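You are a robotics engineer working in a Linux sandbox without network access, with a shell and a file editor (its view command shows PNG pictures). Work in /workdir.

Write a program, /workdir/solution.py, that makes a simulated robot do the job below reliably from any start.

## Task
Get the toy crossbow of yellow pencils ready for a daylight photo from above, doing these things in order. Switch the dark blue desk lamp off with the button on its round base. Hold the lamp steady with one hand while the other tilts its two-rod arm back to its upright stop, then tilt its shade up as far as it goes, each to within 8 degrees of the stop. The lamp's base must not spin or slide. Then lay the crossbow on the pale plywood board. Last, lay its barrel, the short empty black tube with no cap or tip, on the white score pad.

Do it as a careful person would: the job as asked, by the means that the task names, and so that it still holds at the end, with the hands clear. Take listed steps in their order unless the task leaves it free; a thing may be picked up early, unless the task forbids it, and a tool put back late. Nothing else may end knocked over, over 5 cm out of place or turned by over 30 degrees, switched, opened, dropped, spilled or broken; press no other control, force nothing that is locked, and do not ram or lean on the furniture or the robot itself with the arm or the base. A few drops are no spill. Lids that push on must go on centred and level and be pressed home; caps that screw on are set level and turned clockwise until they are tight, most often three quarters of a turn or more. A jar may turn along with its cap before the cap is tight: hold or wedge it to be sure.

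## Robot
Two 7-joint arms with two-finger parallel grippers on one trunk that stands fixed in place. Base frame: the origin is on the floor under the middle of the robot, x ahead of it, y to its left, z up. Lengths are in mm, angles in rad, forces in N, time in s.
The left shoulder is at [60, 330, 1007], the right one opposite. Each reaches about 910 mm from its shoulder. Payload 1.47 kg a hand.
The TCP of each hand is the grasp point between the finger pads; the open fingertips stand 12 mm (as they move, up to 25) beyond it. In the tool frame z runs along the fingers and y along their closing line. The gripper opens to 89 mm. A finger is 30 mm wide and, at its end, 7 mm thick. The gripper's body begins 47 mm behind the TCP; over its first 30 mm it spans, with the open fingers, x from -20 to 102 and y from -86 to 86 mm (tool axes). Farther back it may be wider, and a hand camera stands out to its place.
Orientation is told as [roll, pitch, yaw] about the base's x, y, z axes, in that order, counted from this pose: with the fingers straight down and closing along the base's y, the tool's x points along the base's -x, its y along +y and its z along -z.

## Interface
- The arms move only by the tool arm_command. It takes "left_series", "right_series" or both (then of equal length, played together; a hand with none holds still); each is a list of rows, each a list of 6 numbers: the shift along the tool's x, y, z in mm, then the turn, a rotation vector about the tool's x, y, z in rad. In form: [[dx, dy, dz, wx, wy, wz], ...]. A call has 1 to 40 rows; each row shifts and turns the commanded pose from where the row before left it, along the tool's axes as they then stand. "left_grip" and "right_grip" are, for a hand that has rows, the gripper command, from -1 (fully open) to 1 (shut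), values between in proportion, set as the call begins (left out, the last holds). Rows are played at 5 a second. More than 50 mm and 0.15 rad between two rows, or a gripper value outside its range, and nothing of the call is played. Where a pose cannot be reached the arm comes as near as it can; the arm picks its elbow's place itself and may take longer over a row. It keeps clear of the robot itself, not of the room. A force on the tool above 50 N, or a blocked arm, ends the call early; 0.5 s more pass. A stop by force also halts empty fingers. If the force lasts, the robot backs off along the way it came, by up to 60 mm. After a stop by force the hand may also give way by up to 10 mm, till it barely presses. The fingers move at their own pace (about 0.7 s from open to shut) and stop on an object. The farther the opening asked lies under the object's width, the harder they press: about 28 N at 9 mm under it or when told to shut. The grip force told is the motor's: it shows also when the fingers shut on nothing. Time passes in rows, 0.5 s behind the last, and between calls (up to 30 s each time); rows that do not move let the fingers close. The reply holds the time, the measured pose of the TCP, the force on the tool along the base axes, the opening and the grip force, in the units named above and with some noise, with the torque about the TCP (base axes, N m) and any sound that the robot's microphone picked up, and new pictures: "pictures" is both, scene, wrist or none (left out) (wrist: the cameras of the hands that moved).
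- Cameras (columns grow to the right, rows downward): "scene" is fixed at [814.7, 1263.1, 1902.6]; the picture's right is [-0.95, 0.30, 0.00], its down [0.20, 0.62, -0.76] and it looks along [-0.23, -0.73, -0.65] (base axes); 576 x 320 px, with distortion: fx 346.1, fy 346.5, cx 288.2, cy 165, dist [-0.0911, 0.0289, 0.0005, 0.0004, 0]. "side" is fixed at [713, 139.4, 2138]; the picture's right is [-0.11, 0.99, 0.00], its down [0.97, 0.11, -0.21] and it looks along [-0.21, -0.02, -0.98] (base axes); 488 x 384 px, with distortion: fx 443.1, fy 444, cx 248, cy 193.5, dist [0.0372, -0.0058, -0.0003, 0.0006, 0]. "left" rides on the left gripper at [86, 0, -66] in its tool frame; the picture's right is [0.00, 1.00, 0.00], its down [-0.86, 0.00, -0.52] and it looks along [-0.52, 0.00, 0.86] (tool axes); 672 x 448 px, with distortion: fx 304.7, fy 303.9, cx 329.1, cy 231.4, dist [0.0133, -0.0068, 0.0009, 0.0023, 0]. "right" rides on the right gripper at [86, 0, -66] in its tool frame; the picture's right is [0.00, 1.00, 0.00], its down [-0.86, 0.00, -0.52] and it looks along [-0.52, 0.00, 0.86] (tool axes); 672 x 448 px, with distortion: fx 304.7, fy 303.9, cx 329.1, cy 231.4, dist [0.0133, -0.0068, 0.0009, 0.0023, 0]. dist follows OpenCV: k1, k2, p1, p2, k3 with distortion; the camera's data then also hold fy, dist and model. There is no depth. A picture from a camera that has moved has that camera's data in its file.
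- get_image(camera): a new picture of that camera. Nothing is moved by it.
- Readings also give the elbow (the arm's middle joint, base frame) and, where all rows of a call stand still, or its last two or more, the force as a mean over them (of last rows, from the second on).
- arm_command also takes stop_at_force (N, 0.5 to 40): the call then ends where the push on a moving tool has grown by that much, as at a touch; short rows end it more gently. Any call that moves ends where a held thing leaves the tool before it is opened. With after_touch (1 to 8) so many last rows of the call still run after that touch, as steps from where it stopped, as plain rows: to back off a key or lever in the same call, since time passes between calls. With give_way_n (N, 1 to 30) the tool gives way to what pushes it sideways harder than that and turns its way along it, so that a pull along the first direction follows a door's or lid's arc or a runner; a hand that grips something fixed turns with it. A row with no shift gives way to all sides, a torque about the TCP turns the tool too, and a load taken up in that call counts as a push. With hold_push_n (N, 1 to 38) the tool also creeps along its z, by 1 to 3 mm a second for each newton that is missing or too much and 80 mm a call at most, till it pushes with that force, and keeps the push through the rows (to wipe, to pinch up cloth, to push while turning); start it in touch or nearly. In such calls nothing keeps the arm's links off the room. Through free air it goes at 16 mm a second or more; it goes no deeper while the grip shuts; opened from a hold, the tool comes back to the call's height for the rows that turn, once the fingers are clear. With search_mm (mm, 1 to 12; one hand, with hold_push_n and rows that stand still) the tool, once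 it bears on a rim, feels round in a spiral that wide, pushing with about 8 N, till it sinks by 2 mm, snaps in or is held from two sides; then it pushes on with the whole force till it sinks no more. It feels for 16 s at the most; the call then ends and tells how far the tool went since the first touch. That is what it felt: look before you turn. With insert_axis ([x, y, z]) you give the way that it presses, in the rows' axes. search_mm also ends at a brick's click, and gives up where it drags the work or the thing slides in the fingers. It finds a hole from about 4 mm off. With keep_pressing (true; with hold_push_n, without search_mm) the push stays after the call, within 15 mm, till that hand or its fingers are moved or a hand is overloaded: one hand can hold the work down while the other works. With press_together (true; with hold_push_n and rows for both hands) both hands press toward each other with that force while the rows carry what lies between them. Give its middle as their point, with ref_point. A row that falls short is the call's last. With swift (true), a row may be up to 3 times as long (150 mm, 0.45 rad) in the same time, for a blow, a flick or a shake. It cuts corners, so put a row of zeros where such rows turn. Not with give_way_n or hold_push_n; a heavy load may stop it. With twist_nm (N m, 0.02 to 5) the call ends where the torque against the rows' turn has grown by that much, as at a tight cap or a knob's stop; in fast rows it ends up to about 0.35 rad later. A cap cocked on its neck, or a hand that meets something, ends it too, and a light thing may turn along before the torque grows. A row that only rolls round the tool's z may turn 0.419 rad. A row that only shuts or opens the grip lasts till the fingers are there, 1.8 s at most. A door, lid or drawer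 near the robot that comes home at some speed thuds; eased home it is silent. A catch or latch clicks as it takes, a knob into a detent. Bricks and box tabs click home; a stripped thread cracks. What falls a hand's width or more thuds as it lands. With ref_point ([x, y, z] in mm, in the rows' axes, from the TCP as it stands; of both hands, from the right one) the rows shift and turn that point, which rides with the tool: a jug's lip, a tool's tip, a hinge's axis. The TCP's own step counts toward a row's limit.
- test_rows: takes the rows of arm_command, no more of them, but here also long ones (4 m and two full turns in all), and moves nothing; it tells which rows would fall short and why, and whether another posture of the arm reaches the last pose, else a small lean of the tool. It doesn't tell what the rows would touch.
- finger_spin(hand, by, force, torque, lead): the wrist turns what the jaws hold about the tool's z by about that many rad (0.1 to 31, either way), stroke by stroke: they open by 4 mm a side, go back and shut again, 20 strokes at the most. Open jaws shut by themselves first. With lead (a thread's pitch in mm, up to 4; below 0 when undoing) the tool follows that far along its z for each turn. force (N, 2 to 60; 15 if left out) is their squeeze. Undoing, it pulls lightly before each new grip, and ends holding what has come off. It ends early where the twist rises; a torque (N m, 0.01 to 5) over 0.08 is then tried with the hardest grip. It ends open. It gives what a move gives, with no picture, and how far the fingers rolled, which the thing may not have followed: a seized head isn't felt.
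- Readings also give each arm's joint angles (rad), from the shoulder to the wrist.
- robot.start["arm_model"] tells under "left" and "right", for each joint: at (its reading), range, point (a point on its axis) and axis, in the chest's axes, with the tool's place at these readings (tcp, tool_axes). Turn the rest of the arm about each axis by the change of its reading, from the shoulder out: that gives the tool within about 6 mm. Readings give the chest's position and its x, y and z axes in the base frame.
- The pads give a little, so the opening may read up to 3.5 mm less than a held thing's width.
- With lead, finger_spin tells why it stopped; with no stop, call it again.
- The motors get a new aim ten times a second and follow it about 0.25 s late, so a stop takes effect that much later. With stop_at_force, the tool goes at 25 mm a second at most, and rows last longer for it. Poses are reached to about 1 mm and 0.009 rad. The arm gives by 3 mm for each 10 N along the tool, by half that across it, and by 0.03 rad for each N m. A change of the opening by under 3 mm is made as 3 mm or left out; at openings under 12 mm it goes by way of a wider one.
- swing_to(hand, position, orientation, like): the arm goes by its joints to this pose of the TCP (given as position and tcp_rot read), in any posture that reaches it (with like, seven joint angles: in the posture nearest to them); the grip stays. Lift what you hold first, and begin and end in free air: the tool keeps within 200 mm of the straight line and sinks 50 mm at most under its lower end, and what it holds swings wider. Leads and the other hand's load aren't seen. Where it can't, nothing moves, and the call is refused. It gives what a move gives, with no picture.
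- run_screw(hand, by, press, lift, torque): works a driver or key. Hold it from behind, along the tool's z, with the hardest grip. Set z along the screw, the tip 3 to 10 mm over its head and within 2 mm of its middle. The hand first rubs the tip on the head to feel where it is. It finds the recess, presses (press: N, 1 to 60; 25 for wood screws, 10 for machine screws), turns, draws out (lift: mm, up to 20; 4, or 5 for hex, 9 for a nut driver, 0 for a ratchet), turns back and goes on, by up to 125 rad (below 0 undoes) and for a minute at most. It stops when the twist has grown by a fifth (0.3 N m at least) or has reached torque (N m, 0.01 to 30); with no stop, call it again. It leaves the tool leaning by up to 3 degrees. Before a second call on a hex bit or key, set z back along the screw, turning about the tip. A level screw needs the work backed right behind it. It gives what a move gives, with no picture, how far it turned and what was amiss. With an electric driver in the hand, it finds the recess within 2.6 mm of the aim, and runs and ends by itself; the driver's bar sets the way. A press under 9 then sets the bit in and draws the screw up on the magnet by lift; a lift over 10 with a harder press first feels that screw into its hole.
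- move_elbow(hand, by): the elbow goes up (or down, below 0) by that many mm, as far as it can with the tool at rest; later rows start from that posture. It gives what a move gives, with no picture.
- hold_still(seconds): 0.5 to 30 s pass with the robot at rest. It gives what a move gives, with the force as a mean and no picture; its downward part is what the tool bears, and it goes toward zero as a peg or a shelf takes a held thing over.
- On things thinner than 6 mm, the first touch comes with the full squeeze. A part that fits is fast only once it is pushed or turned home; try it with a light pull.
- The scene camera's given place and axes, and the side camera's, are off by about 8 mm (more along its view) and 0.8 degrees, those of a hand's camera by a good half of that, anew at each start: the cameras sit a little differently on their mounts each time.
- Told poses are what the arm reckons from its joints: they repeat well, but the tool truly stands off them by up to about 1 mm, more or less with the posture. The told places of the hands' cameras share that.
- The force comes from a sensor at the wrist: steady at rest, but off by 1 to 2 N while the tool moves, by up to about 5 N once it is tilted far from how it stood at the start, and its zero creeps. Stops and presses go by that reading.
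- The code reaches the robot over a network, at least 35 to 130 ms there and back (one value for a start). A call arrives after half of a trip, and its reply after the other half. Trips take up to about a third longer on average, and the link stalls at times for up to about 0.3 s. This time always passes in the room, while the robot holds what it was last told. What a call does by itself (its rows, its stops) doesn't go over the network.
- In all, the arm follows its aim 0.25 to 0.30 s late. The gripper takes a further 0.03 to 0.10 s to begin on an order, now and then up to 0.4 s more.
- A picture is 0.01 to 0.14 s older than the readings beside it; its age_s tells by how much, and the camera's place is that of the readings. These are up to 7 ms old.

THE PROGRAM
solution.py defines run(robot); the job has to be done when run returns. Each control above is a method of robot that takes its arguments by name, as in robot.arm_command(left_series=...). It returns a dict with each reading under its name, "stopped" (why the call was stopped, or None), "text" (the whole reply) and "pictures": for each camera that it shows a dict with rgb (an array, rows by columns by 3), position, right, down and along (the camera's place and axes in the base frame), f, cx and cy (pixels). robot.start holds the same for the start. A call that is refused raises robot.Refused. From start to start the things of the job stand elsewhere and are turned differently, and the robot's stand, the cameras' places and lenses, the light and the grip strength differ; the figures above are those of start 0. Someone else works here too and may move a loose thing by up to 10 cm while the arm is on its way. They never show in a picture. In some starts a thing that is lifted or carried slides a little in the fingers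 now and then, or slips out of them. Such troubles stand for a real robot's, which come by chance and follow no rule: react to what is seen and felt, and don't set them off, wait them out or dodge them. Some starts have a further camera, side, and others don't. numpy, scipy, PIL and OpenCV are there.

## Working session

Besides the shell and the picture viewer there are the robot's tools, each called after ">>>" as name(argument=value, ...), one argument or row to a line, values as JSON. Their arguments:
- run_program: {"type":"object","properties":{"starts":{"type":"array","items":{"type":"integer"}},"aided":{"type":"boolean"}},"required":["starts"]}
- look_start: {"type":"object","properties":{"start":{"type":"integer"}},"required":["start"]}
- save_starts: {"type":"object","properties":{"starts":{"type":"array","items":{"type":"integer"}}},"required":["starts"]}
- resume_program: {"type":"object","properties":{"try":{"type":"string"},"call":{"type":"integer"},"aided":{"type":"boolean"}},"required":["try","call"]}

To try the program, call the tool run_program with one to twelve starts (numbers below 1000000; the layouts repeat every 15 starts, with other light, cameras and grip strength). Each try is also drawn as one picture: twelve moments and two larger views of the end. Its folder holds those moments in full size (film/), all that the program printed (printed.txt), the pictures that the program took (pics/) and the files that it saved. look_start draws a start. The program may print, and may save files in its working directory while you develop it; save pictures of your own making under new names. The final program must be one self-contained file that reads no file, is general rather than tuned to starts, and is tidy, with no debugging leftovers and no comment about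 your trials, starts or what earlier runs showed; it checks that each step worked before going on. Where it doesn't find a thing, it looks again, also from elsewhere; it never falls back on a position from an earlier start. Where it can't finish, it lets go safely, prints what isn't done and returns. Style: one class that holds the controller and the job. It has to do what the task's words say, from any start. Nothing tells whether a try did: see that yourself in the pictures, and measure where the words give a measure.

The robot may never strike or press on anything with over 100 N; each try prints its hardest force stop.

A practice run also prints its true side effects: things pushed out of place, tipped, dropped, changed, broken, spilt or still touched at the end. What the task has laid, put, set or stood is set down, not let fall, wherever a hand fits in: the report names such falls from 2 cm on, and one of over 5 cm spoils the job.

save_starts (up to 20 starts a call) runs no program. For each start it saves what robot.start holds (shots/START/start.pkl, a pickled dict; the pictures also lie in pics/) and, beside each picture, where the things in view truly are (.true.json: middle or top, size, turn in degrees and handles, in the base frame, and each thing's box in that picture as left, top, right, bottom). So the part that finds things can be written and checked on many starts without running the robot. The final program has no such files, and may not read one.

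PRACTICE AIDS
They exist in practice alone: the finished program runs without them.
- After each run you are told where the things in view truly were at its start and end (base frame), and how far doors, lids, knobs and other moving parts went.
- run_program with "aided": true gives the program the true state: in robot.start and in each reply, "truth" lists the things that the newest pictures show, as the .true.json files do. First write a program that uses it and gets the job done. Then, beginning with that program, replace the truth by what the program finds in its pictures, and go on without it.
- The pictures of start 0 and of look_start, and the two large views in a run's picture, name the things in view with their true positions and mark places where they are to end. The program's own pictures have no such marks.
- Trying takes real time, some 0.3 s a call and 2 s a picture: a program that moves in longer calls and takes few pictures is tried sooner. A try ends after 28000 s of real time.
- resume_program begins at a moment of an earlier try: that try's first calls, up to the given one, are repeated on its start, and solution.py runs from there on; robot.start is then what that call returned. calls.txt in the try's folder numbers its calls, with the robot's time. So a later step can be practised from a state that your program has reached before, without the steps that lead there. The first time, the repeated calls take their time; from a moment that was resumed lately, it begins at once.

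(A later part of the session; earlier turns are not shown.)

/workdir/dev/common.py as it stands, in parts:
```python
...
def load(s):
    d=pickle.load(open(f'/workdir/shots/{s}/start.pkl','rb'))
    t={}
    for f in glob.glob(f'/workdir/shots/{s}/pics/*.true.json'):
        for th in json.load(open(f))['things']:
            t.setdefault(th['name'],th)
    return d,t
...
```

View /tmp/b.png

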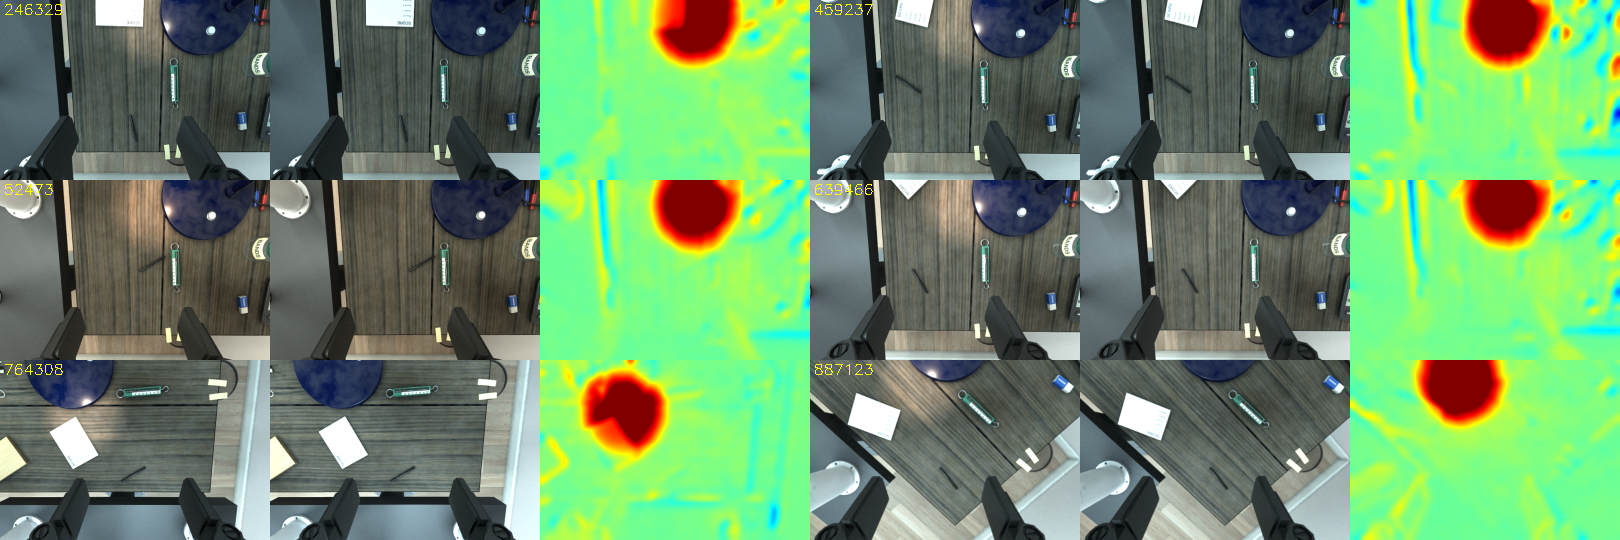

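```bash
cd /workdir && sed -n 1020,1309p solution.py
```

```text
        grid = self.grid(low, low + 2 * (reach + 130), MAP_CELL, level + thing.height).swapaxes(0, 1)
        free = view.free & ~self.shadow(view, [*self.lamp_bodies(), *covers])
        tones, seen = self.sample(view, view.tones, grid, free)
        maps = [np.where(seen, layer, np.float32(np.nan)) for layer in self.likeness(thing, tones * seen[..., None])]

        def contrasts(spots, yaws):
            points = (spots[:, None] + np.exp(1j * yaws)[:, None] * stencil.reshape(2, 1, -1)).astype(np.complex64)
            inside, outside = (cv2.remap(layer, side, None, cv2.INTER_LINEAR, borderValue=np.nan)
                               for layer, side in zip(maps, points[..., None].view(np.float32)))
            return (inside - outside).reshape(len(spots), *stencil.shape[1:])

        def scores(spots, yaws):
            edges = np.nan_to_num(contrasts(spots, yaws), nan=0.25).mean(2)
            return edges.mean(1) + 0.5 * edges.min(1) * (thing is BARREL)

        stride = max(2, thing.width // 25)
        likely = cv2.blur(np.nan_to_num(maps[0]), (int(thing.width / MAP_CELL) | 1,) * 2)
        likely = (likely + 2 * self.in_reach(grid))[::stride, ::stride]
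        rows, columns = np.nonzero(np.linalg.norm(grid[::stride, ::stride, :2] - near[:2], axis=2) < reach)
        spots = (stride * (columns + 1j * rows)).astype(np.complex64)[np.argsort(-likely[rows, columns])[:2000]]
        turns = np.arange(0, 360 if thing is CROSSBOW else 180, 5) * DEG
        table = np.array([scores(spots, np.array([yaw], np.float32)) for yaw in turns])
        best = np.argsort(-table.max(0))[:40]
        spots, yaws = spots[best], turns[table.argmax(0)[best]]
        steps = np.array(list(product((0, -1, 1), repeat=3)))
        for size in (2, 1, 0.5, 0.25):
            spots = spots[:, None] + size * (steps[:, 0] + 1j * steps[:, 1])
            yaws = yaws[:, None] + size * steps[:, 2] / np.abs(stencil).max()
            table = scores(spots.ravel(), yaws.ravel()).reshape(spots.shape)
            spots, yaws = (values[np.arange(len(table)), table.argmax(1)] for values in (spots, yaws))
        best = table.max(1).argmax()
        edges = np.ma.masked_invalid(contrasts(spots[[best]], yaws[[best]])[0])
        fits = edges.mean(1)[edges.count(1) > edges.shape[1] / 3].filled(0)
        place = np.r_[low + MAP_CELL * np.array([spots[best].real, spots[best].imag]), self.desk + level]
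        match = np.average([fits.mean(), fits.min()], weights=[1, thing is not CROSSBOW]) if len(fits) > 1 else 0.0
        return SimpleNamespace(thing=thing, place=place, yaw=yaws[best], match=match, seen=edges.count() / edges.size)

    def bodies(self, item):
        """Corners of the boxes round a thing where it was seen, each a little too large."""
        return [item.place + np.array(list(product((first - 4, last + 4), (-half - 4, half + 4), (0, top))))
                @ self.turn(UP * item.yaw).T for first, last, half, top in item.thing.boxes]

    def lies_over(self, point, plate):
        along, across, _ = np.abs((point - plate.place) @ self.turn(UP * plate.yaw))
        return along < plate.thing.boxes[0][1] and across < plate.thing.boxes[0][2]

    def level(self, spot):
        """Height of the known plate under a spot, if there is one."""
        return max([0] + [item.thing.height for item in self.known.values()
                          if item.thing in PLATES and self.lies_over(spot, item)])

    def sight(self, thing, view, near, reach):
        """Finds a thing in a view, allowing for the known things that it lies on or under."""
        if thing in PLATES:
            covers = [body for item in self.known.values() if item.thing not in PLATES for body in self.bodies(item)]
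            return self.find(thing, view, near, reach, covers=covers)
        item = self.find(thing, view, near, reach, self.level(near))
        if self.level(item.place) != self.level(near):
            item = self.find(thing, view, item.place, 20, self.level(item.place))
        return item

    def look_over(self, spot, distance, uppers=range(0, 360, 45)):
        """Looks down at a spot with the nearer hand, or else the other; the idle one keeps out of the way."""
        for hand in self.by_nearness(spot[1]):
            self.park(self.other(hand))
            views = self.look_down(hand, spot, distance, uppers)
            if views:
                return views
        return []

    def leads(self, thing):
        """Spots where a thing may lie, the likeliest first; as they run out, the hands look round for more."""
        def glimpses(views):
            items = [self.sight(thing, view, view.position, 550) for view in views]
            items = [item for item in items if item.match > 0.4 and item.seen > 0.45]
            return [item.place for item in sorted(items, key=lambda item: -item.match * item.seen)]

        last = self.known.pop(thing.name, None)
        yield from [last.place] if last else glimpses(self.overviews)
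        middle = last.place[1] if last else self.lamp.y
        for uppers in ((90, 270), (0, 180), (45, 225)):
            for y in sorted(range(-600, 601, 300), key=lambda y: abs(y - middle)):
                yield from glimpses(self.look_over((450, y), 430, uppers))

    def locate(self, thing):
        """Where a thing lies now, by a close look that shows its outline; the barrel must show both bare ends."""
        refuted = []
        for spot in self.leads(thing):
            if sum(np.linalg.norm(spot - other) < 40 for other in refuted) > 1:
                continue
            refuted.append(spot)
            for distance in (270, 320):
                items = [self.sight(thing, view, spot, 150) for view in self.look_over(spot, distance)]
                if not items or items[0].match < 0.4 or items[0].seen < 0.3:
                    break
                if items[0].match > thing.least_match and items[0].seen > thing.least_seen:
                    self.known[thing.name] = items[0]
                    return items[0]
                spot = items[0].place
        raise Unfinished(f"the {thing.name} was not found")

    # ------------------------------------------------------------------ loose things: plans

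    @staticmethod
    def least_turn(angle):
        """The smallest turn that has the same effect on something that may lie either way round."""
        return (angle + np.pi / 2) % np.pi - np.pi / 2

    def at_height(self, spot, height):
        return np.array([spot[0], spot[1], self.desk + height])

    def grip_pose(self, spot, yaw, lean, roll=0):
        """Tool pose with the fingertips astride a spot, level with it; a lean raises the camera's side."""
        tool = Rotation.from_euler("ZXY", [yaw, roll * DEG, lean * DEG]).as_matrix() @ FINGERS_DOWN
        middle = tool[:, 2] * self.tip_length(30)
        return spot - middle + UP * (middle - self.leading_edge(tool, -UP, 30))[2], tool

    def carry_ways(self, spot, yaw, lean, goal):
        """The two ways, with their turns, that carry a bar low over the desk and lay it along the goal."""
        short = self.least_turn(goal.yaw - yaw)
        for turn in (short, short - np.copysign(np.pi, short)):
            stations = [(share, CARRY_HEIGHT) for share in (0.25, 0.5, 0.75, 1)] + [(1, 0), (1, 100)]
            yield [self.grip_pose(self.at_height(spot + share * (goal.place - spot), height), yaw + share * turn, lean)
                   for share, height in stations], turn

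    def plan_move(self, item, goal):
        """The hand and grip that can best take a thing and lay it at the goal, or None."""
        ways, grips, costs = [], [], []
        for flip, lean, roll in product((0, np.pi), (0, 12, 24, 36, 48), (0, -8, 8, -16, 16)):
            place, tool = self.grip_pose(item.place, item.yaw + flip, lean, roll)
            for way, turn in self.carry_ways(item.place, item.yaw + flip, lean, goal):
                ways.append([(place - 95 * tool[:, 2], tool), (place, tool)] + way)
                grips.append(SimpleNamespace(flip=flip, lean=lean, roll=roll))
                costs.append(lean / 20 + abs(roll) / 4 + abs(turn) / 5)
        plans = [self.choose(hand, ways, item.thing.width + GRIP_PLAY, costs=costs, seeds=6) for hand in HANDS]
        plan = min(filter(None, plans), key=lambda plan: plan.cost, default=None)
        if plan:
            plan.grip = grips[plan.index]
        return plan

    # ------------------------------------------------------------------ loose things: moving

    def lower(self, hand, expected, force):
        """Lowers the tool until it bears on something, and tells whether it got down to the expected height."""
        for push in (force, force + 2, force + 4):
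            self.touch(hand, UP * (expected - 16 - self.aim[hand][0][2]), push)
            if self.pose(hand)[0][2] < expected + 4 or not (self.held is None or self.holds()):
                break
        return self.pose(hand)[0][2] < expected + 4

    def draw_clear(self, hand, item):
        """With the thing between the open fingers, draws it away from the plate that one of them has landed on."""
        offsets = [item.place - plate.place for plate in self.known.values() if plate.thing in PLATES]
        across = self.heading(item.yaw + np.pi / 2)
        self.shift(hand, UP * 0.5)
        self.shift(hand, across * np.copysign(24, across @ min(offsets, key=np.linalg.norm)), step=2, stop_at_force=6)

    def holds(self):
        """Whether the thing is still between the fingers; notes where it is, or where it left them."""
        hand, thing = self.held.hand, self.held.thing
        place, tool = self.pose(hand)
        self.known[thing.name] = SimpleNamespace(
            thing=thing, place=place + self.tip_length(30) * tool[:, 2] - UP * thing.rise,
            yaw=np.arctan2(-tool[0, 1], tool[1, 1]) - self.held.grip.flip)
        return thing.width - 5 < self.opening(hand) < thing.width + 5

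    def pick_up(self, plan, item):
        """Looks once more from just above, feels for what the thing lies on, grips and lifts it."""
        hand, thing, grip = plan.hand, item.thing, plan.grip
        self.park(self.other(hand))
        self.set_opening(hand, thing.width + GRIP_PLAY)
        if not self.go_to(plan):
            return False
        close = self.sight(thing, self.look(hand), item.place, 20)
        turned = self.least_turn(close.yaw - item.yaw)
        if close.match < 0.45 or close.seen < 0.5 or abs(turned) > 15 * DEG:
            return False
        place, tool = self.grip_pose(close.place, item.yaw + turned + grip.flip, grip.lean, grip.roll)
        if not self.glide(hand, [(place + UP * 28, tool)], step=15, rest=1):
            if not self.lower(hand, place[2], 2.5):
                self.draw_clear(hand, close)
                self.lower(hand, place[2], 2.5)
            self.shift(hand, UP * thing.rise, step=3)
            self.set_opening(hand, 0.0)
        self.held = SimpleNamespace(hand=hand, thing=thing, grip=grip)
        if not self.holds():
            return False
        self.shift(hand, UP * (self.desk + CARRY_HEIGHT - close.place[2]), step=8, opening=0.0, rest=1)
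        return self.holds()

    def carry(self, goal):
        """Brings the held thing over a goal, and tells whether it arrived."""
        hand, grip, item = self.held.hand, self.held.grip, self.known[self.held.thing.name]
        ways, turns = zip(*self.carry_ways(item.place, item.yaw + grip.flip, grip.lean, goal))
        plan = self.choose(hand, ways, item.thing.width + GRIP_PLAY, costs=np.abs(turns), gap=5.0,
                           posture=self.joints(hand))
        arrived = plan is not None and not self.glide(hand, plan.way[:4], step=20, rest=1)
        return self.holds() and arrived

    def carry_to_plate(self, plate):
        """Brings the held thing over a plate, following the plate if it no longer lies where it was seen."""
        for _ in range(4):
            if not self.carry(plate):
                return False
            view = self.look(self.held.hand)
            there = self.sight(plate.thing, view, plate.place, 5)
            if there.match > 0.6 and there.seen > 0.25 and abs(self.least_turn(there.yaw - plate.yaw)) < 10 * DEG:
                return True
            plate = self.sight(plate.thing, view, plate.place, 130)
            if plate.match < 0.5 or plate.seen < 0.2:
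                return False
            self.known[plate.thing.name] = plate
        return False

    def put_down(self):
        """Sets what is held on whatever lies beneath, opens the fingers and lifts them clear."""
        if self.held is None:
            return
        hand, thing = self.held.hand, self.held.thing
        if self.holds():
            place = self.known[thing.name].place
            self.lower(hand, self.aim[hand][0][2] - place[2] + self.desk + self.level(place), 4.0)
            self.holds()
        self.held = None
        self.set_opening(hand, thing.width + GRIP_PLAY)
        self.shift(hand, UP * 25, step=8)
        self.shift(hand, UP * 70)

    def move(self, item, plate):
        """One try at taking a thing to a plate. Where no hand reaches both, it goes half way, for the other hand."""
        plan = self.plan_move(item, plate)
        halfway = SimpleNamespace(place=(item.place + plate.place) / 2, yaw=item.yaw)
        relay = plan is None and self.lamp_distance(halfway.place, self.lamp) > 100 and self.plan_move(item, halfway)
        if not (plan or relay):
            raise Unfinished(f"no hand can take the {item.thing.name} to the {plate.thing.name}")
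        if self.pick_up(plan or relay, item):
            arrived = self.carry(halfway) if relay else self.carry_to_plate(plate)
            if not arrived and self.holds():
                self.carry(item)
        self.put_down()

    def lay(self, thing, support):
        """Works until pictures show a thing lying on the middle of its support. Tells whether it had to be moved."""
        for tries in range(9):
            item, plate = self.locate(thing), self.locate(support)
            feet = item.place + np.array(thing.feet) @ self.turn(UP * item.yaw)[:, :2].T
            centred = np.linalg.norm((item.place - plate.place)[:2]) < 22
            if centred and all(self.lies_over(foot, plate) for foot in feet):
                return tries > 0
            if tries < 8:
                self.move(item, plate)
        raise Unfinished(f"the {thing.name} does not lie on the {support.name}")

    # ------------------------------------------------------------------ the job

    def check_layout(self):
        """Looks at both things again, until a round finds them both in place."""
        for _ in range(4):
            if not (self.lay(CROSSBOW, BOARD) | self.lay(BARREL, PAD)):
                return
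        raise Unfinished("the crossbow and the barrel do not both stay in place")

    def let_go(self):
        """Sets down what is held, leaves the lamp and takes both hands out of the picture."""
        for move in (self.put_down, self.release_lamp, *(partial(self.park, hand) for hand in HANDS)):
            try:
                move()
            except self.robot.Refused as refusal:
                print(f"A hand could not get clear: {refusal}")

    def work(self):
        steps = [("find the lamp", self.survey),
                 ("switch the lamp off", self.switch_off),
                 ("tilt the lamp's arm and shade", self.tilt_lamp),
                 ("lay the crossbow on the board", partial(self.lay, CROSSBOW, BOARD)),
                 ("lay the barrel on the score pad", partial(self.lay, BARREL, PAD)),
                 ("check that both still lie in place", self.check_layout)]
        try:
            while steps:
                steps[0][1]()
                steps.pop(0)
            print("Done: the lamp is off and tilted back, and the crossbow and its barrel are laid out.")
        except (Unfinished, self.robot.Refused, ValueError, cv2.error) as trouble:
            print(f"Stopped: {trouble}. Not done: {'; '.join(name for name, _ in steps)}.")
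        finally:
            self.let_go()


def run(robot):
    CrossbowPhoto(robot).work()
```

```bash
cd /workdir && R=runs/017_start828741; head -5 $R/calls.txt; sed -n 128,176p $R/calls.txt | tr '\n' ';'; echo; python3 - <<'E'
import json,cv2,numpy as np
R='runs/017_start828741/pics/'
ims=[]
for n in ('178_left','183_left','196_left','198_left','203_left','210_left'):
    j=json.load(open(R+n+'.json')); print(n,{k:(np.round(v,2).tolist() if k in('position','along') else v) for k,v in j.items() if k not in('right','down','dist','f','fy','cx','cy','model')})
    im=cv2.resize(cv2.imread(R+n+'.png'),(504,336),interpolation=cv2.INTER_AREA); cv2.putText(im,n,(4,16),0,.6,(0,255,255),2); ims.append(im)
cv2.imwrite('/tmp/c.png',np.vstack([np.hstack(ims[:3]),np.hstack(ims[3:])]))
E
```

```text
1 5.8 s swing_to
2 9.2 s swing_to
3 10.8 s arm_command
4 12.9 s swing_to
5 13.8 s arm_command
128 266.9 s arm_command;129 268.8 s swing_to;130 269.6 s arm_command;131 275.7 s swing_to;132 276.5 s arm_command;133 278.7 s swing_to;134 280.1 s swing_to;135 282.6 s swing_to;136 284.1 s swing_to;137 285.0 s arm_command;138 287.6 s swing_to;139 288.5 s arm_command;140 292.6 s swing_to;141 294.9 s swing_to;142 296.3 s swing_to;143 297.2 s arm_command;144 300.0 s arm_command;145 302.7 s swing_to;146 303.5 s arm_command;147 304.3 s arm_command;148 306.2 s arm_command;149 310.8 s arm_command;150 311.6 s arm_command;151 313.3 s arm_command;152 315.1 s arm_command;153 321.3 s arm_command;154 323.0 s arm_command;155 324.4 s arm_command;156 325.6 s arm_command;157 329.1 s swing_to;158 330.8 s arm_command;159 331.6 s arm_command;160 332.9 s swing_to;161 333.9 s arm_command;162 336.3 s arm_command;163 339.6 s swing_to;164 340.4 s arm_command;165 341.2 s arm_command;166 343.1 s arm_command;167 347.7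 s arm_command;168 348.6 s arm_command;169 350.0 s arm_command;170 351.6 s arm_command;171 353.3 s arm_command;172 354.1 s arm_command;173 358.8 s arm_command;174 360.3 s arm_command;175 361.7 s arm_command;176 362.9 s arm_command;
178_left {'position': [331.4, 67.4, 1019.9], 'along': [-0.0, 0.14, -0.99], 'age_s': 0.034}
183_left {'position': [336.8, -323.0, 935.8], 'along': [0.51, 0.15, -0.85], 'age_s': 0.029}
196_left {'position': [330.8, 68.0, 1019.6], 'along': [0.1, 0.1, -0.99], 'age_s': 0.02}
198_left {'position': [331.6, 67.1, 1019.7], 'along': [0.1, 0.1, -0.99], 'age_s': 0.024}
203_left {'position': [409.6, -11.0, 940.4], 'along': [-0.37, 0.37, -0.85], 'age_s': 0.032}
210_left {'position': [399.0, 13.6, 876.3], 'along': [-0.4, 0.32, -0.86], 'age_s': 0.023}
```

View /tmp/c.png

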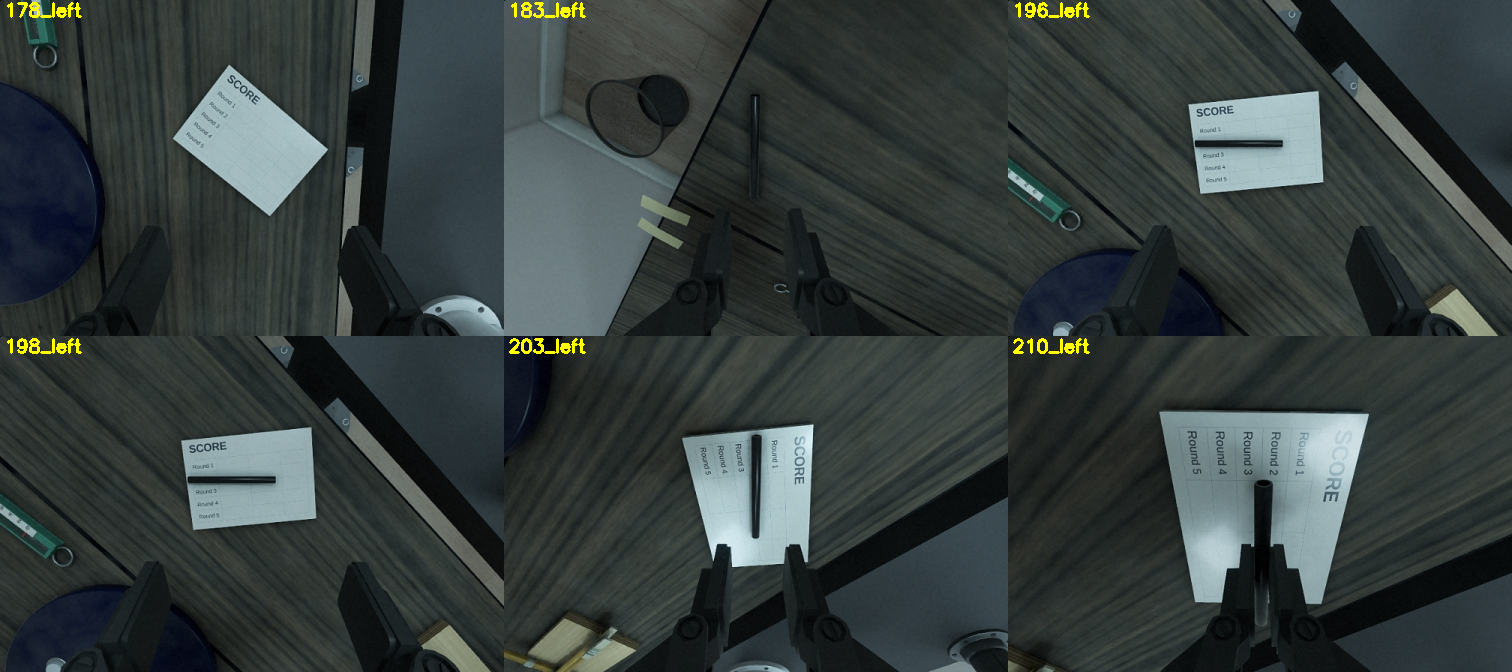

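```bash
cd /workdir && cp solution.py /tmp/final_keep.py && cat > solution.py <<'E'
def run(robot):
    print(robot.start["text"])
    print("stopped:", robot.start.get("stopped"))
    robot.get_image(camera="left")
E
```

```text
(no output)
```

>>> resume_program(
  try="017_start828741",
  call=153,
)

```text
start 828741: the program ran to its end; ended at 324 s after 1 calls; force stops 0; side effects: none; picture: runs/019_start828741/film.png
truly, at the start (base frame, mm): lamp button middle [660.0, 60.0, 779.0], slid to -0.0 (shut 0.0, open 3.0); desk lamp middle [650.0, 130.0, 863.0], turned -90.0 degrees; lamp arm middle [644.0, 130.0, 1061.0], turned to 15.3 degrees (shut -25.0, open 35.0); lamp head middle [461.0, 131.0, 1161.0], turned to 0.0 degrees (shut -50.0, open 25.0); pencil crossbow middle [628.0, 447.0, 760.0], turned -90.0 degrees; plywood board middle [342.0, 439.0, 756.0], turned -92.0 degrees; pen barrel middle [425.0, -304.0, 754.0], turned -150.0 degrees; score pad middle [333.0, 67.0, 753.0], turned 141.0 degrees
truly, at the end (base frame, mm): lamp button middle [660.0, 60.0, 779.0], slid to -0.0 (shut 0.0, open 3.0); desk lamp middle [650.0, 130.0, 863.0], turned -90.0 degrees; lamp arm middle [725.0, 130.0, 1080.0], turned to -25.0 degrees (shut -25.0, open 35.0); lamp head middle [727.0, 131.0, 1323.0], turned to -50.0 degrees (shut -50.0, open 25.0); pencil crossbow middle [338.0, 423.0, 772.0], turned -90.0 degrees; plywood board middle [342.0, 439.0, 756.0], turned -92.0 degrees; pen barrel middle [340.0, 41.0, 760.0], turned -48.0 degrees; score pad middle [333.0, 67.0, 753.0], turned 141.0 degrees; spring balance middle [564.0, -87.0, 757.0], turned -86.0 degrees; clothes peg trigger middle [340.0, 360.0, 783.0], turned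 to -0.0 degrees (shut 0.0, open 19.0); spring balance hook middle [572.0, -143.0, 757.0], slid to 0.0 (shut 0.0, open 62.0); knotted rubber band middle [567.0, 395.0, 751.0]
truly, parts that move: lamp button slides from 0 (shut) to 3 (open) mm: -0 at the start, -0 to 0.7 on the way, -0 at the end; lamp arm turns from -25 (shut) to 35 (open) degrees: 15.3 at the start, -25 to 15.8 on the way, -25 at the end; lamp head turns from -50 (shut) to 25 (open) degrees: 0 at the start, -50 to 0.4 on the way, -50 at the end; clothes peg trigger turns from 0 (shut) to 19 (open) degrees: -0 at the start, -0 to -0 on the way, -0 at the end; spring balance hook slides from 0 (shut) to 62 (open) mm: 0 at the start, 0 to 0 on the way, 0 at the end; kitchen scale tare button slides from 0 (shut) to 2 (open) mm: -0 at the start, -0 to -0 on the way, -0 at the end
clock: 323.4
left_position: [332.1, 67.0, 809.7]
left_tcp_rot: [0.003, 0.002, 2.461]
left_contact_force: [0.2, 0.1, 0.1]
left_wrist_torque: [-0.03, 0.03, -0.01]
left_gripper_width: 0.0
left_grip_force: 19.9
left_joint angles: [1.134, -0.012, -0.368, 2.573, -0.002, 0.578, 0.087]
left_elbow: [95.8, 297.1, 1301.1]
right_position: [129.0, -638.4, 1179.9]
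right_tcp_rot: [0.0, 0.044, 1.796]
right_contact_force: [0.1, -0.6, -0.9]
right_wrist_torque: [0.08, -0.01, 0.01]
right_gripper_width: 88.8
right_grip_force: 0.1
right_joint angles: [-1.316, -0.504, -0.023, 1.904, -0.01, 1.696, 0.007]
right_elbow: [35.0, -237.9, 1289.0]
left joints allow a turn about the tool's z of: [3.142, -2.967]
chest position: [-0.2, -0.0, 1006.9]
chest axes: [[1.0, 0.0, -0.0001], [0.0, 1.0, 0.0001], [0.0001, -0.0001, 1.0]]
stopped in row 29 (left hand): the held thing left the tool; the commanded pose is now the measured one
stopped: stopped in row 29 (left hand): the held thing left the tool; the commanded pose is now the measured one
```

```bash
cd /workdir && cp /tmp/final_keep.py solution.py && md5sum solution.py final_v1.py && python3 - <<'E'
import glob,json,os,numpy as np
for run in sorted(glob.glob('runs/01[78]_*')):
    js=[j for j in sorted(glob.glob(run+'/pics/*.json')) if 'true' not in j and not os.path.basename(j).startswith('000')]
    out=[]
    for j in js:
        d=json.load(open(j)); n=os.path.basename(j)[:-5]
        if int(n[:3])>70 and d['position'][2]<975: out.append('%s(%d,%d,%d)'%(n.replace('_left','L').replace('_right','R'),*d['position']))
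    calls=open(run+'/calls.txt').read().split('\n')
    calls=[c for c in calls if c]
    print(run[4:],len(calls),calls[-1].split()[1],'s |',' '.join(out))
E
```

```text
1cbcc5b6f56ab5fe0937ee4713cd738e  solution.py
1cbcc5b6f56ab5fe0937ee4713cd738e  final_v1.py
/017_start252601 159 333.6 s | 139L(633,748,935) 147L(311,618,875) 166L(301,112,935) 174L(241,459,874)
/017_start30010 163 352.2 s | 141L(681,596,936) 149L(429,585,876) 172L(287,-156,935) 180L(388,255,878)
/017_start353943 167 350.8 s | 147L(630,749,935) 155L(383,778,877) 175L(560,156,936) 183L(432,541,878)
/017_start522549 165 348.3 s | 138L(633,751,935) 147L(298,663,876) 172L(286,-104,936) 180L(244,368,878)
/017_start613830 170 344.2 s | 148L(628,475,935) 156L(261,300,875) 180L(245,-5,935) 188L(253,122,875)
/017_start642473 166 348.1 s | 137L(627,-23,934) 145L(377,-41,875) 166R(341,-515,934) 175R(267,-200,873)
/017_start680240 164 343.0 s | 140L(680,599,933) 148L(449,634,875) 173L(512,-233,935) 181L(376,178,874)
/017_start728842 162 332.4 s | 143L(678,700,936) 151L(423,691,877) 170L(338,111,937) 178L(335,293,876)
/017_start730697 170 350.1 s | 141L(682,650,935) 149L(297,450,875) 172R(541,136,935) 180R(362,62,875)
/017_start783199 165 348.2 s | 142L(678,701,935) 150L(291,663,877) 174L(456,-114,935) 182L(415,152,875)
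/017_start827606 171 359.6 s | 148L(626,473,936) 156L(348,467,876) 181L(293,-129,936) 189L(340,91,876)
/017_start828741 191 385.7 s | 146L(629,549,935) 154L(342,525,876) 183L(336,-323,935) 203L(409,-11,940) 210L(399,13,876)
/018_start246329 173 351.4 s | 147L(625,476,935) 155L(425,451,877) 183L(407,-73,936) 191L(472,231,877)
/018_start459237 166 341.6 s | 147L(624,477,934) 155L(248,479,876) 176L(378,-43,935) 184L(321,188,875)
/018_start52473 171 352.9 s | 148L(630,748,936) 156L(384,780,877) 178L(411,68,935) 186L(355,387,877)
/018_start639466 166 332.2 s | 146L(628,750,936) 154L(309,619,879) 173L(296,113,937) 182L(238,460,878)
/018_start764308 166 340.9 s | 140L(631,548,935) 148L(289,465,875) 173L(327,-146,937) 181L(470,171,875)
/018_start887123 170 348.9 s | 147L(625,-24,935) 155L(375,-41,876) 176R(341,-512,935) 184R(268,-197,876)
```

```bash
cd /workdir && python3 - <<'E'
import glob,re
for run in sorted(glob.glob('runs/01[78]_*')):
    C=[c.split() for c in open(run+'/calls.txt').read().split('\n') if c]
    t=[0]+[float(c[1]) for c in C]
    seq=[(int(c[0]),c[3],round(t[i+1]-t[i],1)) for i,c in enumerate(C)]
    runs=[];cur=[]
    for n,k,d in seq:
        if k=='arm_command': cur.append((n,d))
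        else:
            if len(cur)>=9 and cur[0][0]>95: runs.append(cur)
            cur=[]
    print(run[5:])
    for r in runs: print('    from call',r[0][0],[d for _,d in r])
E
```

```text
017_start252601
    from call 109 [0.8, 0.9, 1.9, 4.8, 0.9, 1.6, 1.8, 4.1, 0.8, 4.1, 1.4, 1.5, 1.2]
    from call 133 [0.8, 0.9, 1.9, 4.6, 0.9, 1.6, 1.9, 4.8, 0.9, 4.8, 1.4, 1.5, 1.2]
017_start30010
    from call 109 [0.9, 0.9, 2.0, 5.1, 0.9, 1.7, 1.9, 4.1, 0.9, 3.8, 1.5, 1.5, 1.3]
    from call 136 [1.7, 0.9, 2.0, 4.9, 0.9, 1.4, 1.9, 5.8, 0.8, 5.2, 1.5, 1.5, 1.3]
017_start353943
    from call 117 [0.8, 0.9, 1.9, 5.0, 0.8, 1.7, 1.8, 3.5, 0.8, 4.4, 1.7, 1.4, 1.3]
    from call 141 [1.6, 0.8, 2.0, 4.8, 0.9, 1.4, 1.9, 4.9, 0.9, 5.0, 1.5, 1.4, 1.2]
017_start522549
    from call 110 [0.7, 0.9, 1.9, 4.7, 0.8, 1.6, 1.8, 4.9, 0.8, 4.1, 1.4, 1.4, 1.2]
    from call 139 [1.6, 0.8, 1.9, 4.6, 0.8, 1.6, 1.8, 6.4, 0.8, 5.2, 1.5, 1.4, 1.2]
017_start613830
    from call 114 [0.8, 0.8, 1.9, 4.8, 0.8, 1.8, 1.8, 4.8, 0.8, 4.2, 1.4, 1.4, 1.2]
    from call 143 [0.8, 0.8, 1.9, 4.6, 0.8, 1.6, 1.8, 2.4, 0.8, 4.7, 1.4, 1.4, 1.2]
017_start642473
    from call 108 [0.8, 0.8, 2.0, 4.5, 0.8, 1.4, 1.9, 4.0, 0.9, 3.9, 1.7, 1.4, 1.2]
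    from call 134 [0.8, 0.8, 1.9, 4.5, 0.8, 1.8, 1.9, 4.8, 0.9, 4.5, 1.4, 1.4, 1.3]
017_start680240
    from call 109 [1.6, 0.9, 1.9, 4.8, 0.8, 1.6, 1.8, 4.7, 0.8, 4.1, 1.4, 1.4, 1.2]
    from call 138 [0.8, 0.8, 1.9, 4.7, 0.8, 1.6, 1.8, 5.6, 0.9, 5.1, 1.3, 1.5, 1.2]
017_start728842
    from call 111 [0.8, 0.8, 1.9, 5.0, 0.8, 1.4, 1.8, 3.2, 0.8, 4.4, 1.4, 1.5, 1.2]
    from call 135 [0.8, 0.8, 1.9, 4.9, 0.8, 1.6, 1.8, 3.2, 0.8, 5.0, 1.4, 1.4, 2.0]
017_start730697
    from call 111 [0.8, 0.8, 1.9, 4.8, 0.8, 1.4, 1.8, 4.9, 0.8, 3.2, 1.8, 1.4, 1.4, 1.2]
    from call 139 [0.8, 0.8, 1.9, 4.6, 0.8, 1.6, 1.8, 4.0, 0.8, 5.0, 1.4, 1.4, 1.2]
017_start783199
    from call 110 [0.8, 0.8, 2.0, 4.8, 0.9, 1.6, 1.8, 4.9, 0.8, 4.0, 1.4, 1.4, 1.3]
    from call 138 [0.8, 0.8, 1.9, 4.7, 0.8, 1.6, 1.8, 4.1, 0.8, 4.7, 1.4, 1.5, 1.2]
017_start827606
    from call 115 [1.6, 0.8, 2.0, 4.8, 0.8, 1.4, 1.9, 4.0, 0.9, 4.0, 1.4, 1.4, 1.2]
    from call 144 [1.6, 0.8, 1.9, 4.8, 0.8, 1.7, 1.8, 4.0, 0.9, 5.0, 1.5, 1.4, 1.4]
017_start828741
    from call 113 [0.8, 0.8, 2.0, 4.7, 0.9, 1.6, 1.9, 4.0, 0.8, 4.1, 1.4, 1.4, 1.3]
    from call 146 [0.8, 0.8, 1.9, 4.6, 0.8, 1.7, 1.8, 6.2, 1.7, 1.4, 1.2]
    from call 164 [0.8, 0.8, 1.9, 4.6, 0.9, 1.4, 1.6, 1.7, 0.8, 4.7, 1.5, 1.4, 1.2]
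018_start246329
    from call 114 [0.8, 0.7, 1.9, 4.7, 0.7, 1.8, 1.8, 3.4, 0.7, 4.3, 1.6, 1.3, 1.3]
    from call 146 [0.8, 0.7, 1.9, 4.8, 0.9, 1.5, 1.8, 5.6, 0.8, 4.9, 1.4, 1.4, 1.9]
018_start459237
    from call 114 [1.6, 0.9, 1.9, 4.6, 0.8, 1.4, 1.9, 4.8, 0.9, 2.4, 3.4, 1.4, 1.6, 1.4]
    from call 140 [0.9, 0.9, 1.9, 4.6, 0.9, 1.6, 1.8, 4.1, 0.8, 4.8, 1.4, 1.5, 1.2]
018_start52473
    from call 118 [1.0, 0.9, 2.0, 4.7, 0.9, 1.6, 2.1, 4.0, 0.9, 4.3, 1.5, 1.5, 1.3]
    from call 145 [0.9, 0.9, 1.9, 4.7, 0.9, 1.6, 1.9, 4.9, 0.9, 5.1, 1.5, 1.4, 1.3]
018_start639466
    from call 116 [0.8, 0.8, 1.9, 4.8, 0.7, 1.4, 1.8, 4.0, 0.8, 4.4, 1.3, 1.4, 1.2]
    from call 140 [0.8, 0.8, 1.8, 4.9, 0.8, 1.4, 1.8, 4.8, 0.9, 5.0, 1.4, 1.3, 1.2]
018_start764308
    from call 110 [0.8, 0.8, 1.9, 4.8, 0.8, 1.6, 1.9, 4.0, 0.8, 4.0, 1.4, 1.4, 1.2]
    from call 139 [0.8, 0.8, 1.9, 4.7, 0.8, 1.6, 1.8, 4.9, 0.8, 4.8, 1.4, 1.4, 1.3]
018_start887123
    from call 112 [0.8, 0.9, 1.9, 4.8, 0.8, 1.6, 1.8, 4.0, 0.8, 4.1, 1.6, 1.4, 1.2]
    from call 138 [0.8, 0.8, 2.0, 4.7, 0.8, 1.6, 1.8, 4.9, 0.8, 4.7, 1.4, 1.5, 1.2]
```

```bash
cd /workdir && cat > solution.py <<'E'
def run(robot):
    print("\n".join(line for line in robot.start["text"].split("\n") if line.startswith(("left_p", "left_c", "left_g", "left_w", "stopped"))))
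    robot.get_image(camera="left")
E
```

```text
(no output)
```

>>> resume_program(
  try="018_start459237",
  call=123,
)

```text
start 459237: the program ran to its end; ended at 267 s after 1 calls; force stops 0; side effects: crossbow is still touched; picture: runs/020_start459237/film.png
truly, at the start (base frame, mm): lamp button middle [660.0, 160.0, 779.0], slid to -0.0 (shut 0.0, open 3.0); desk lamp middle [650.0, 230.0, 863.0], turned -90.0 degrees; lamp arm middle [644.0, 230.0, 1061.0], turned to 15.3 degrees (shut -25.0, open 35.0); lamp head middle [461.0, 231.0, 1161.0], turned to 0.0 degrees (shut -50.0, open 25.0); pencil crossbow middle [628.0, 547.0, 760.0], turned -90.0 degrees; plywood board middle [286.0, 557.0, 756.0], turned 64.0 degrees; pen barrel middle [307.0, 3.0, 754.0], turned 145.0 degrees; score pad middle [342.0, 271.0, 753.0], turned 76.0 degrees
truly, at the end (base frame, mm): lamp button middle [660.0, 160.0, 779.0], slid to -0.0 (shut 0.0, open 3.0); desk lamp middle [650.0, 230.0, 863.0], turned -90.0 degrees; lamp arm middle [725.0, 230.0, 1080.0], turned to -25.0 degrees (shut -25.0, open 35.0); lamp head middle [727.0, 231.0, 1323.0], turned to -50.0 degrees (shut -50.0, open 25.0); pencil crossbow middle [280.0, 550.0, 789.0], turned -114.0 degrees; plywood board middle [286.0, 557.0, 756.0], turned 64.0 degrees; pen barrel middle [307.0, 3.0, 754.0], turned 145.0 degrees; score pad middle [342.0, 271.0, 753.0], turned 76.0 degrees; clothes peg trigger middle [257.0, 495.0, 812.0], turned to -0.0 degrees (shut 0.0, open 19.0); knotted rubber band middle [574.0, 556.0, 751.0]; knotted rubber band middle [567.0, 495.0, 751.0]; white plastic dart middle [663.0, 530.0, 751.0], turned -90.0 degrees; masking tape middle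 [350.0, 1000.0, 762.0], turned -90.0 degrees
truly, parts that move: lamp button slides from 0 (shut) to 3 (open) mm: -0 at the start, -0 to 1.9 on the way, -0 at the end; lamp arm turns from -25 (shut) to 35 (open) degrees: 15.3 at the start, -25 to 15.8 on the way, -25 at the end; lamp head turns from -50 (shut) to 25 (open) degrees: 0 at the start, -50 to 0.8 on the way, -50 at the end; clothes peg trigger turns from 0 (shut) to 19 (open) degrees: -0 at the start, -0 to -0 on the way, -0 at the end; spring balance hook slides from 0 (shut) to 62 (open) mm: 0 at the start, 0 to 0 on the way, 0 at the end; kitchen scale tare button slides from 0 (shut) to 2 (open) mm: -0 at the start, -0 to -0 on the way, -0 at the end
left_position: [286.1, 557.7, 803.4]
left_contact_force: [-0.2, 0.2, 0.0]
left_wrist_torque: [-0.03, -0.03, 0.01]
left_gripper_width: 14.1
left_grip_force: 22.2
stopped in row 8 (left hand): the force on the tool changed by as much as was asked; the commanded pose now lies on the row's line, as far along as the tool got
```

>>> resume_program(
  try="017_start730697",
  call=120,
)

```text
start 730697: the program ran to its end; ended at 254 s after 1 calls; force stops 0; side effects: crossbow is still touched; picture: runs/021_start730697/film.png
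truly, at the start (base frame, mm): lamp button middle [675.0, 208.0, 779.0], slid to -0.0 (shut 0.0, open 3.0); desk lamp middle [664.0, 278.0, 863.0], turned -89.0 degrees; lamp arm middle [657.0, 278.0, 1061.0], turned to 15.2 degrees (shut -25.0, open 35.0); lamp head middle [475.0, 276.0, 1161.0], turned to 0.0 degrees (shut -50.0, open 25.0); pencil crossbow middle [678.0, 547.0, 760.0], turned -90.0 degrees; plywood board middle [370.0, 405.0, 756.0], turned 150.0 degrees; pen barrel middle [544.0, 51.0, 754.0], turned -88.0 degrees; score pad middle [325.0, -16.0, 753.0], turned 64.0 degrees
truly, at the end (base frame, mm): lamp button middle [675.0, 208.0, 779.0], slid to -0.0 (shut 0.0, open 3.0); desk lamp middle [664.0, 278.0, 863.0], turned -89.0 degrees; lamp arm middle [738.0, 279.0, 1080.0], turned to -25.0 degrees (shut -25.0, open 35.0); lamp head middle [741.0, 280.0, 1323.0], turned to -50.0 degrees (shut -50.0, open 25.0); pencil crossbow middle [383.0, 396.0, 776.0], turned -30.0 degrees; plywood board middle [370.0, 405.0, 756.0], turned 150.0 degrees; pen barrel middle [544.0, 51.0, 754.0], turned -88.0 degrees; score pad middle [325.0, -16.0, 753.0], turned 64.0 degrees; clothes peg trigger middle [439.0, 366.0, 788.0], turned to -0.0 degrees (shut 0.0, open 19.0); knotted rubber band middle [617.0, 495.0, 751.0]; knotted rubber band middle [624.0, 556.0, 751.0]; white plastic dart middle [713.0, 530.0, 751.0], turned -90.0 degrees
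truly, parts that move: lamp button slides from 0 (shut) to 3 (open) mm: -0 at the start, -0 to 2.6 on the way, -0 at the end; lamp arm turns from -25 (shut) to 35 (open) degrees: 15.2 at the start, -25 to 15.8 on the way, -25 at the end; lamp head turns from -50 (shut) to 25 (open) degrees: 0 at the start, -50 to 0.6 on the way, -50 at the end; clothes peg trigger turns from 0 (shut) to 19 (open) degrees: -0 at the start, -0 to -0 on the way, -0 at the end; spring balance hook slides from 0 (shut) to 62 (open) mm: 0 at the start, 0 to 0 on the way, 0 at the end
left_position: [370.7, 406.1, 795.1]
left_contact_force: [0.4, -0.1, -0.3]
left_wrist_torque: [0.01, 0.06, 0.01]
left_gripper_width: 13.9
left_grip_force: 20.9
stopped in row 12 (left hand): the force on the tool changed by as much as was asked; the commanded pose now lies on the row's line, as far along as the tool got
```

>>> resume_program(
  try="017_start680240",
  call=147,
)

```text
start 680240: the program ran to its end; ended at 307 s after 1 calls; force stops 0; side effects: pen barrel is still touched; picture: runs/022_start680240/film.png
truly, at the start (base frame, mm): lamp button middle [710.0, 110.0, 779.0], slid to -0.0 (shut 0.0, open 3.0); desk lamp middle [700.0, 180.0, 863.0], turned -90.0 degrees; lamp arm middle [694.0, 180.0, 1061.0], turned to 15.3 degrees (shut -25.0, open 35.0); lamp head middle [511.0, 181.0, 1161.0], turned to 0.0 degrees (shut -50.0, open 25.0); pencil crossbow middle [678.0, 497.0, 760.0], turned -90.0 degrees; plywood board middle [372.0, 602.0, 756.0], turned 22.0 degrees; pen barrel middle [517.0, -146.0, 754.0], turned 87.0 degrees; score pad middle [428.0, 247.0, 753.0], turned -127.0 degrees
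truly, at the end (base frame, mm): lamp button middle [710.0, 110.0, 779.0], slid to -0.0 (shut 0.0, open 3.0); desk lamp middle [700.0, 180.0, 863.0], turned -90.0 degrees; lamp arm middle [775.0, 180.0, 1080.0], turned to -25.0 degrees (shut -25.0, open 35.0); lamp head middle [777.0, 181.0, 1323.0], turned to -50.0 degrees (shut -50.0, open 25.0); pencil crossbow middle [354.0, 598.0, 772.0], turned -156.0 degrees; plywood board middle [372.0, 602.0, 756.0], turned 22.0 degrees; pen barrel middle [428.0, 246.0, 762.0], turned 54.0 degrees; score pad middle [428.0, 247.0, 753.0], turned -127.0 degrees; knotted rubber band middle [617.0, 445.0, 751.0]; knotted rubber band middle [624.0, 506.0, 751.0]; spring balance middle [614.0, -37.0, 757.0], turned -86.0 degrees; clothes peg trigger middle [297.0, 571.0, 782.0], turned to -0.0 degrees (shut 0.0, open 19.0); white plastic dart middle [713.0, 480.0, 751.0], turned -90.0 degrees; top drawer unit drawer middle [553.0, 10.0, 503.0], slid to 0.0 (shut 0.0, open 455.0); spring balance hook middle [622.0, -93.0, 757.0], slid to 0.0 (shut 0.0, open 62.0); blue ballpoint pen middle [855.0, 237.0, 755.0], turned 5.0 degrees
truly, parts that move: lamp button slides from 0 (shut) to 3 (open) mm: -0 at the start, -0 to 0.9 on the way, -0 at the end; lamp arm turns from -25 (shut) to 35 (open) degrees: 15.3 at the start, -25 to 15.8 on the way, -25 at the end; lamp head turns from -50 (shut) to 25 (open) degrees: 0 at the start, -50 to 0.4 on the way, -50 at the end; clothes peg trigger turns from 0 (shut) to 19 (open) degrees: -0 at the start, -0 to -0 on the way, -0 at the end; spring balance hook slides from 0 (shut) to 62 (open) mm: 0 at the start, 0 to 0 on the way, 0 at the end; kitchen scale tare button slides from 0 (shut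) to 2 (open) mm: -0 at the start, -0 to -0 on the way, -0 at the end; top drawer unit drawer slides from 0 (shut) to 455 (open) mm: 0 at the start, 0 to 0 on the way, 0 at the end
left_position: [428.6, 247.2, 780.3]
left_contact_force: [0.2, -0.1, 0.0]
left_wrist_torque: [0.02, 0.0, 0.01]
left_gripper_width: 8.3
left_grip_force: 23.1
stopped in row 22 (left hand): the force on the tool changed by as much as was asked; the commanded pose now lies on the row's line, as far along as the tool got
```

>>> resume_program(
  try="017_start680240",
  call=148,
)

```text
start 680240: the program ran to its end; ended at 309 s after 1 calls; force stops 0; side effects: none; picture: runs/023_start680240/film.png
truly, at the start (base frame, mm): lamp button middle [710.0, 110.0, 779.0], slid to -0.0 (shut 0.0, open 3.0); desk lamp middle [700.0, 180.0, 863.0], turned -90.0 degrees; lamp arm middle [694.0, 180.0, 1061.0], turned to 15.3 degrees (shut -25.0, open 35.0); lamp head middle [511.0, 181.0, 1161.0], turned to 0.0 degrees (shut -50.0, open 25.0); pencil crossbow middle [678.0, 497.0, 760.0], turned -90.0 degrees; plywood board middle [372.0, 602.0, 756.0], turned 22.0 degrees; pen barrel middle [517.0, -146.0, 754.0], turned 87.0 degrees; score pad middle [428.0, 247.0, 753.0], turned -127.0 degrees
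truly, at the end (base frame, mm): lamp button middle [710.0, 110.0, 779.0], slid to -0.0 (shut 0.0, open 3.0); desk lamp middle [700.0, 180.0, 863.0], turned -90.0 degrees; lamp arm middle [775.0, 180.0, 1080.0], turned to -25.0 degrees (shut -25.0, open 35.0); lamp head middle [777.0, 181.0, 1323.0], turned to -50.0 degrees (shut -50.0, open 25.0); pencil crossbow middle [354.0, 598.0, 772.0], turned -156.0 degrees; plywood board middle [372.0, 602.0, 756.0], turned 22.0 degrees; pen barrel middle [421.0, 251.0, 760.0], turned 54.0 degrees; score pad middle [424.0, 250.0, 753.0], turned -127.0 degrees; knotted rubber band middle [617.0, 445.0, 751.0]; knotted rubber band middle [624.0, 506.0, 751.0]; spring balance middle [614.0, -37.0, 757.0], turned -86.0 degrees; clothes peg trigger middle [297.0, 571.0, 782.0], turned to -0.0 degrees (shut 0.0, open 19.0); white plastic dart middle [713.0, 480.0, 751.0], turned -90.0 degrees; top drawer unit drawer middle [553.0, 10.0, 503.0], slid to 0.0 (shut 0.0, open 455.0); spring balance hook middle [622.0, -93.0, 757.0], slid to 0.0 (shut 0.0, open 62.0); blue ballpoint pen middle [855.0, 237.0, 755.0], turned 5.0 degrees
truly, parts that move: lamp button slides from 0 (shut) to 3 (open) mm: -0 at the start, -0 to -0 on the way, -0 at the end; lamp arm turns from -25 (shut) to 35 (open) degrees: 15.3 at the start, -25 to 15.3 on the way, -25 at the end; lamp head turns from -50 (shut) to 25 (open) degrees: 0 at the start, -50 to 0 on the way, -50 at the end; clothes peg trigger turns from 0 (shut) to 19 (open) degrees: -0 at the start, -0 to -0 on the way, -0 at the end; top drawer unit drawer slides from 0 (shut) to 455 (open) mm: 0 at the start, 0 to 0 on the way, 0 at the end; spring balance hook slides from 0 (shut) to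 62 (open) mm: 0 at the start, 0 to 0 on the way, 0 at the end
left_position: [428.6, 247.1, 780.3]
left_contact_force: [0.2, -0.1, -0.1]
left_wrist_torque: [0.03, 0.01, 0.01]
left_gripper_width: 28.5
left_grip_force: 0.1
```

```bash
cd /workdir && cp /tmp/final_keep.py solution.py && md5sum solution.py final_v1.py
```

```text
1cbcc5b6f56ab5fe0937ee4713cd738e  solution.py
1cbcc5b6f56ab5fe0937ee4713cd738e  final_v1.py
```

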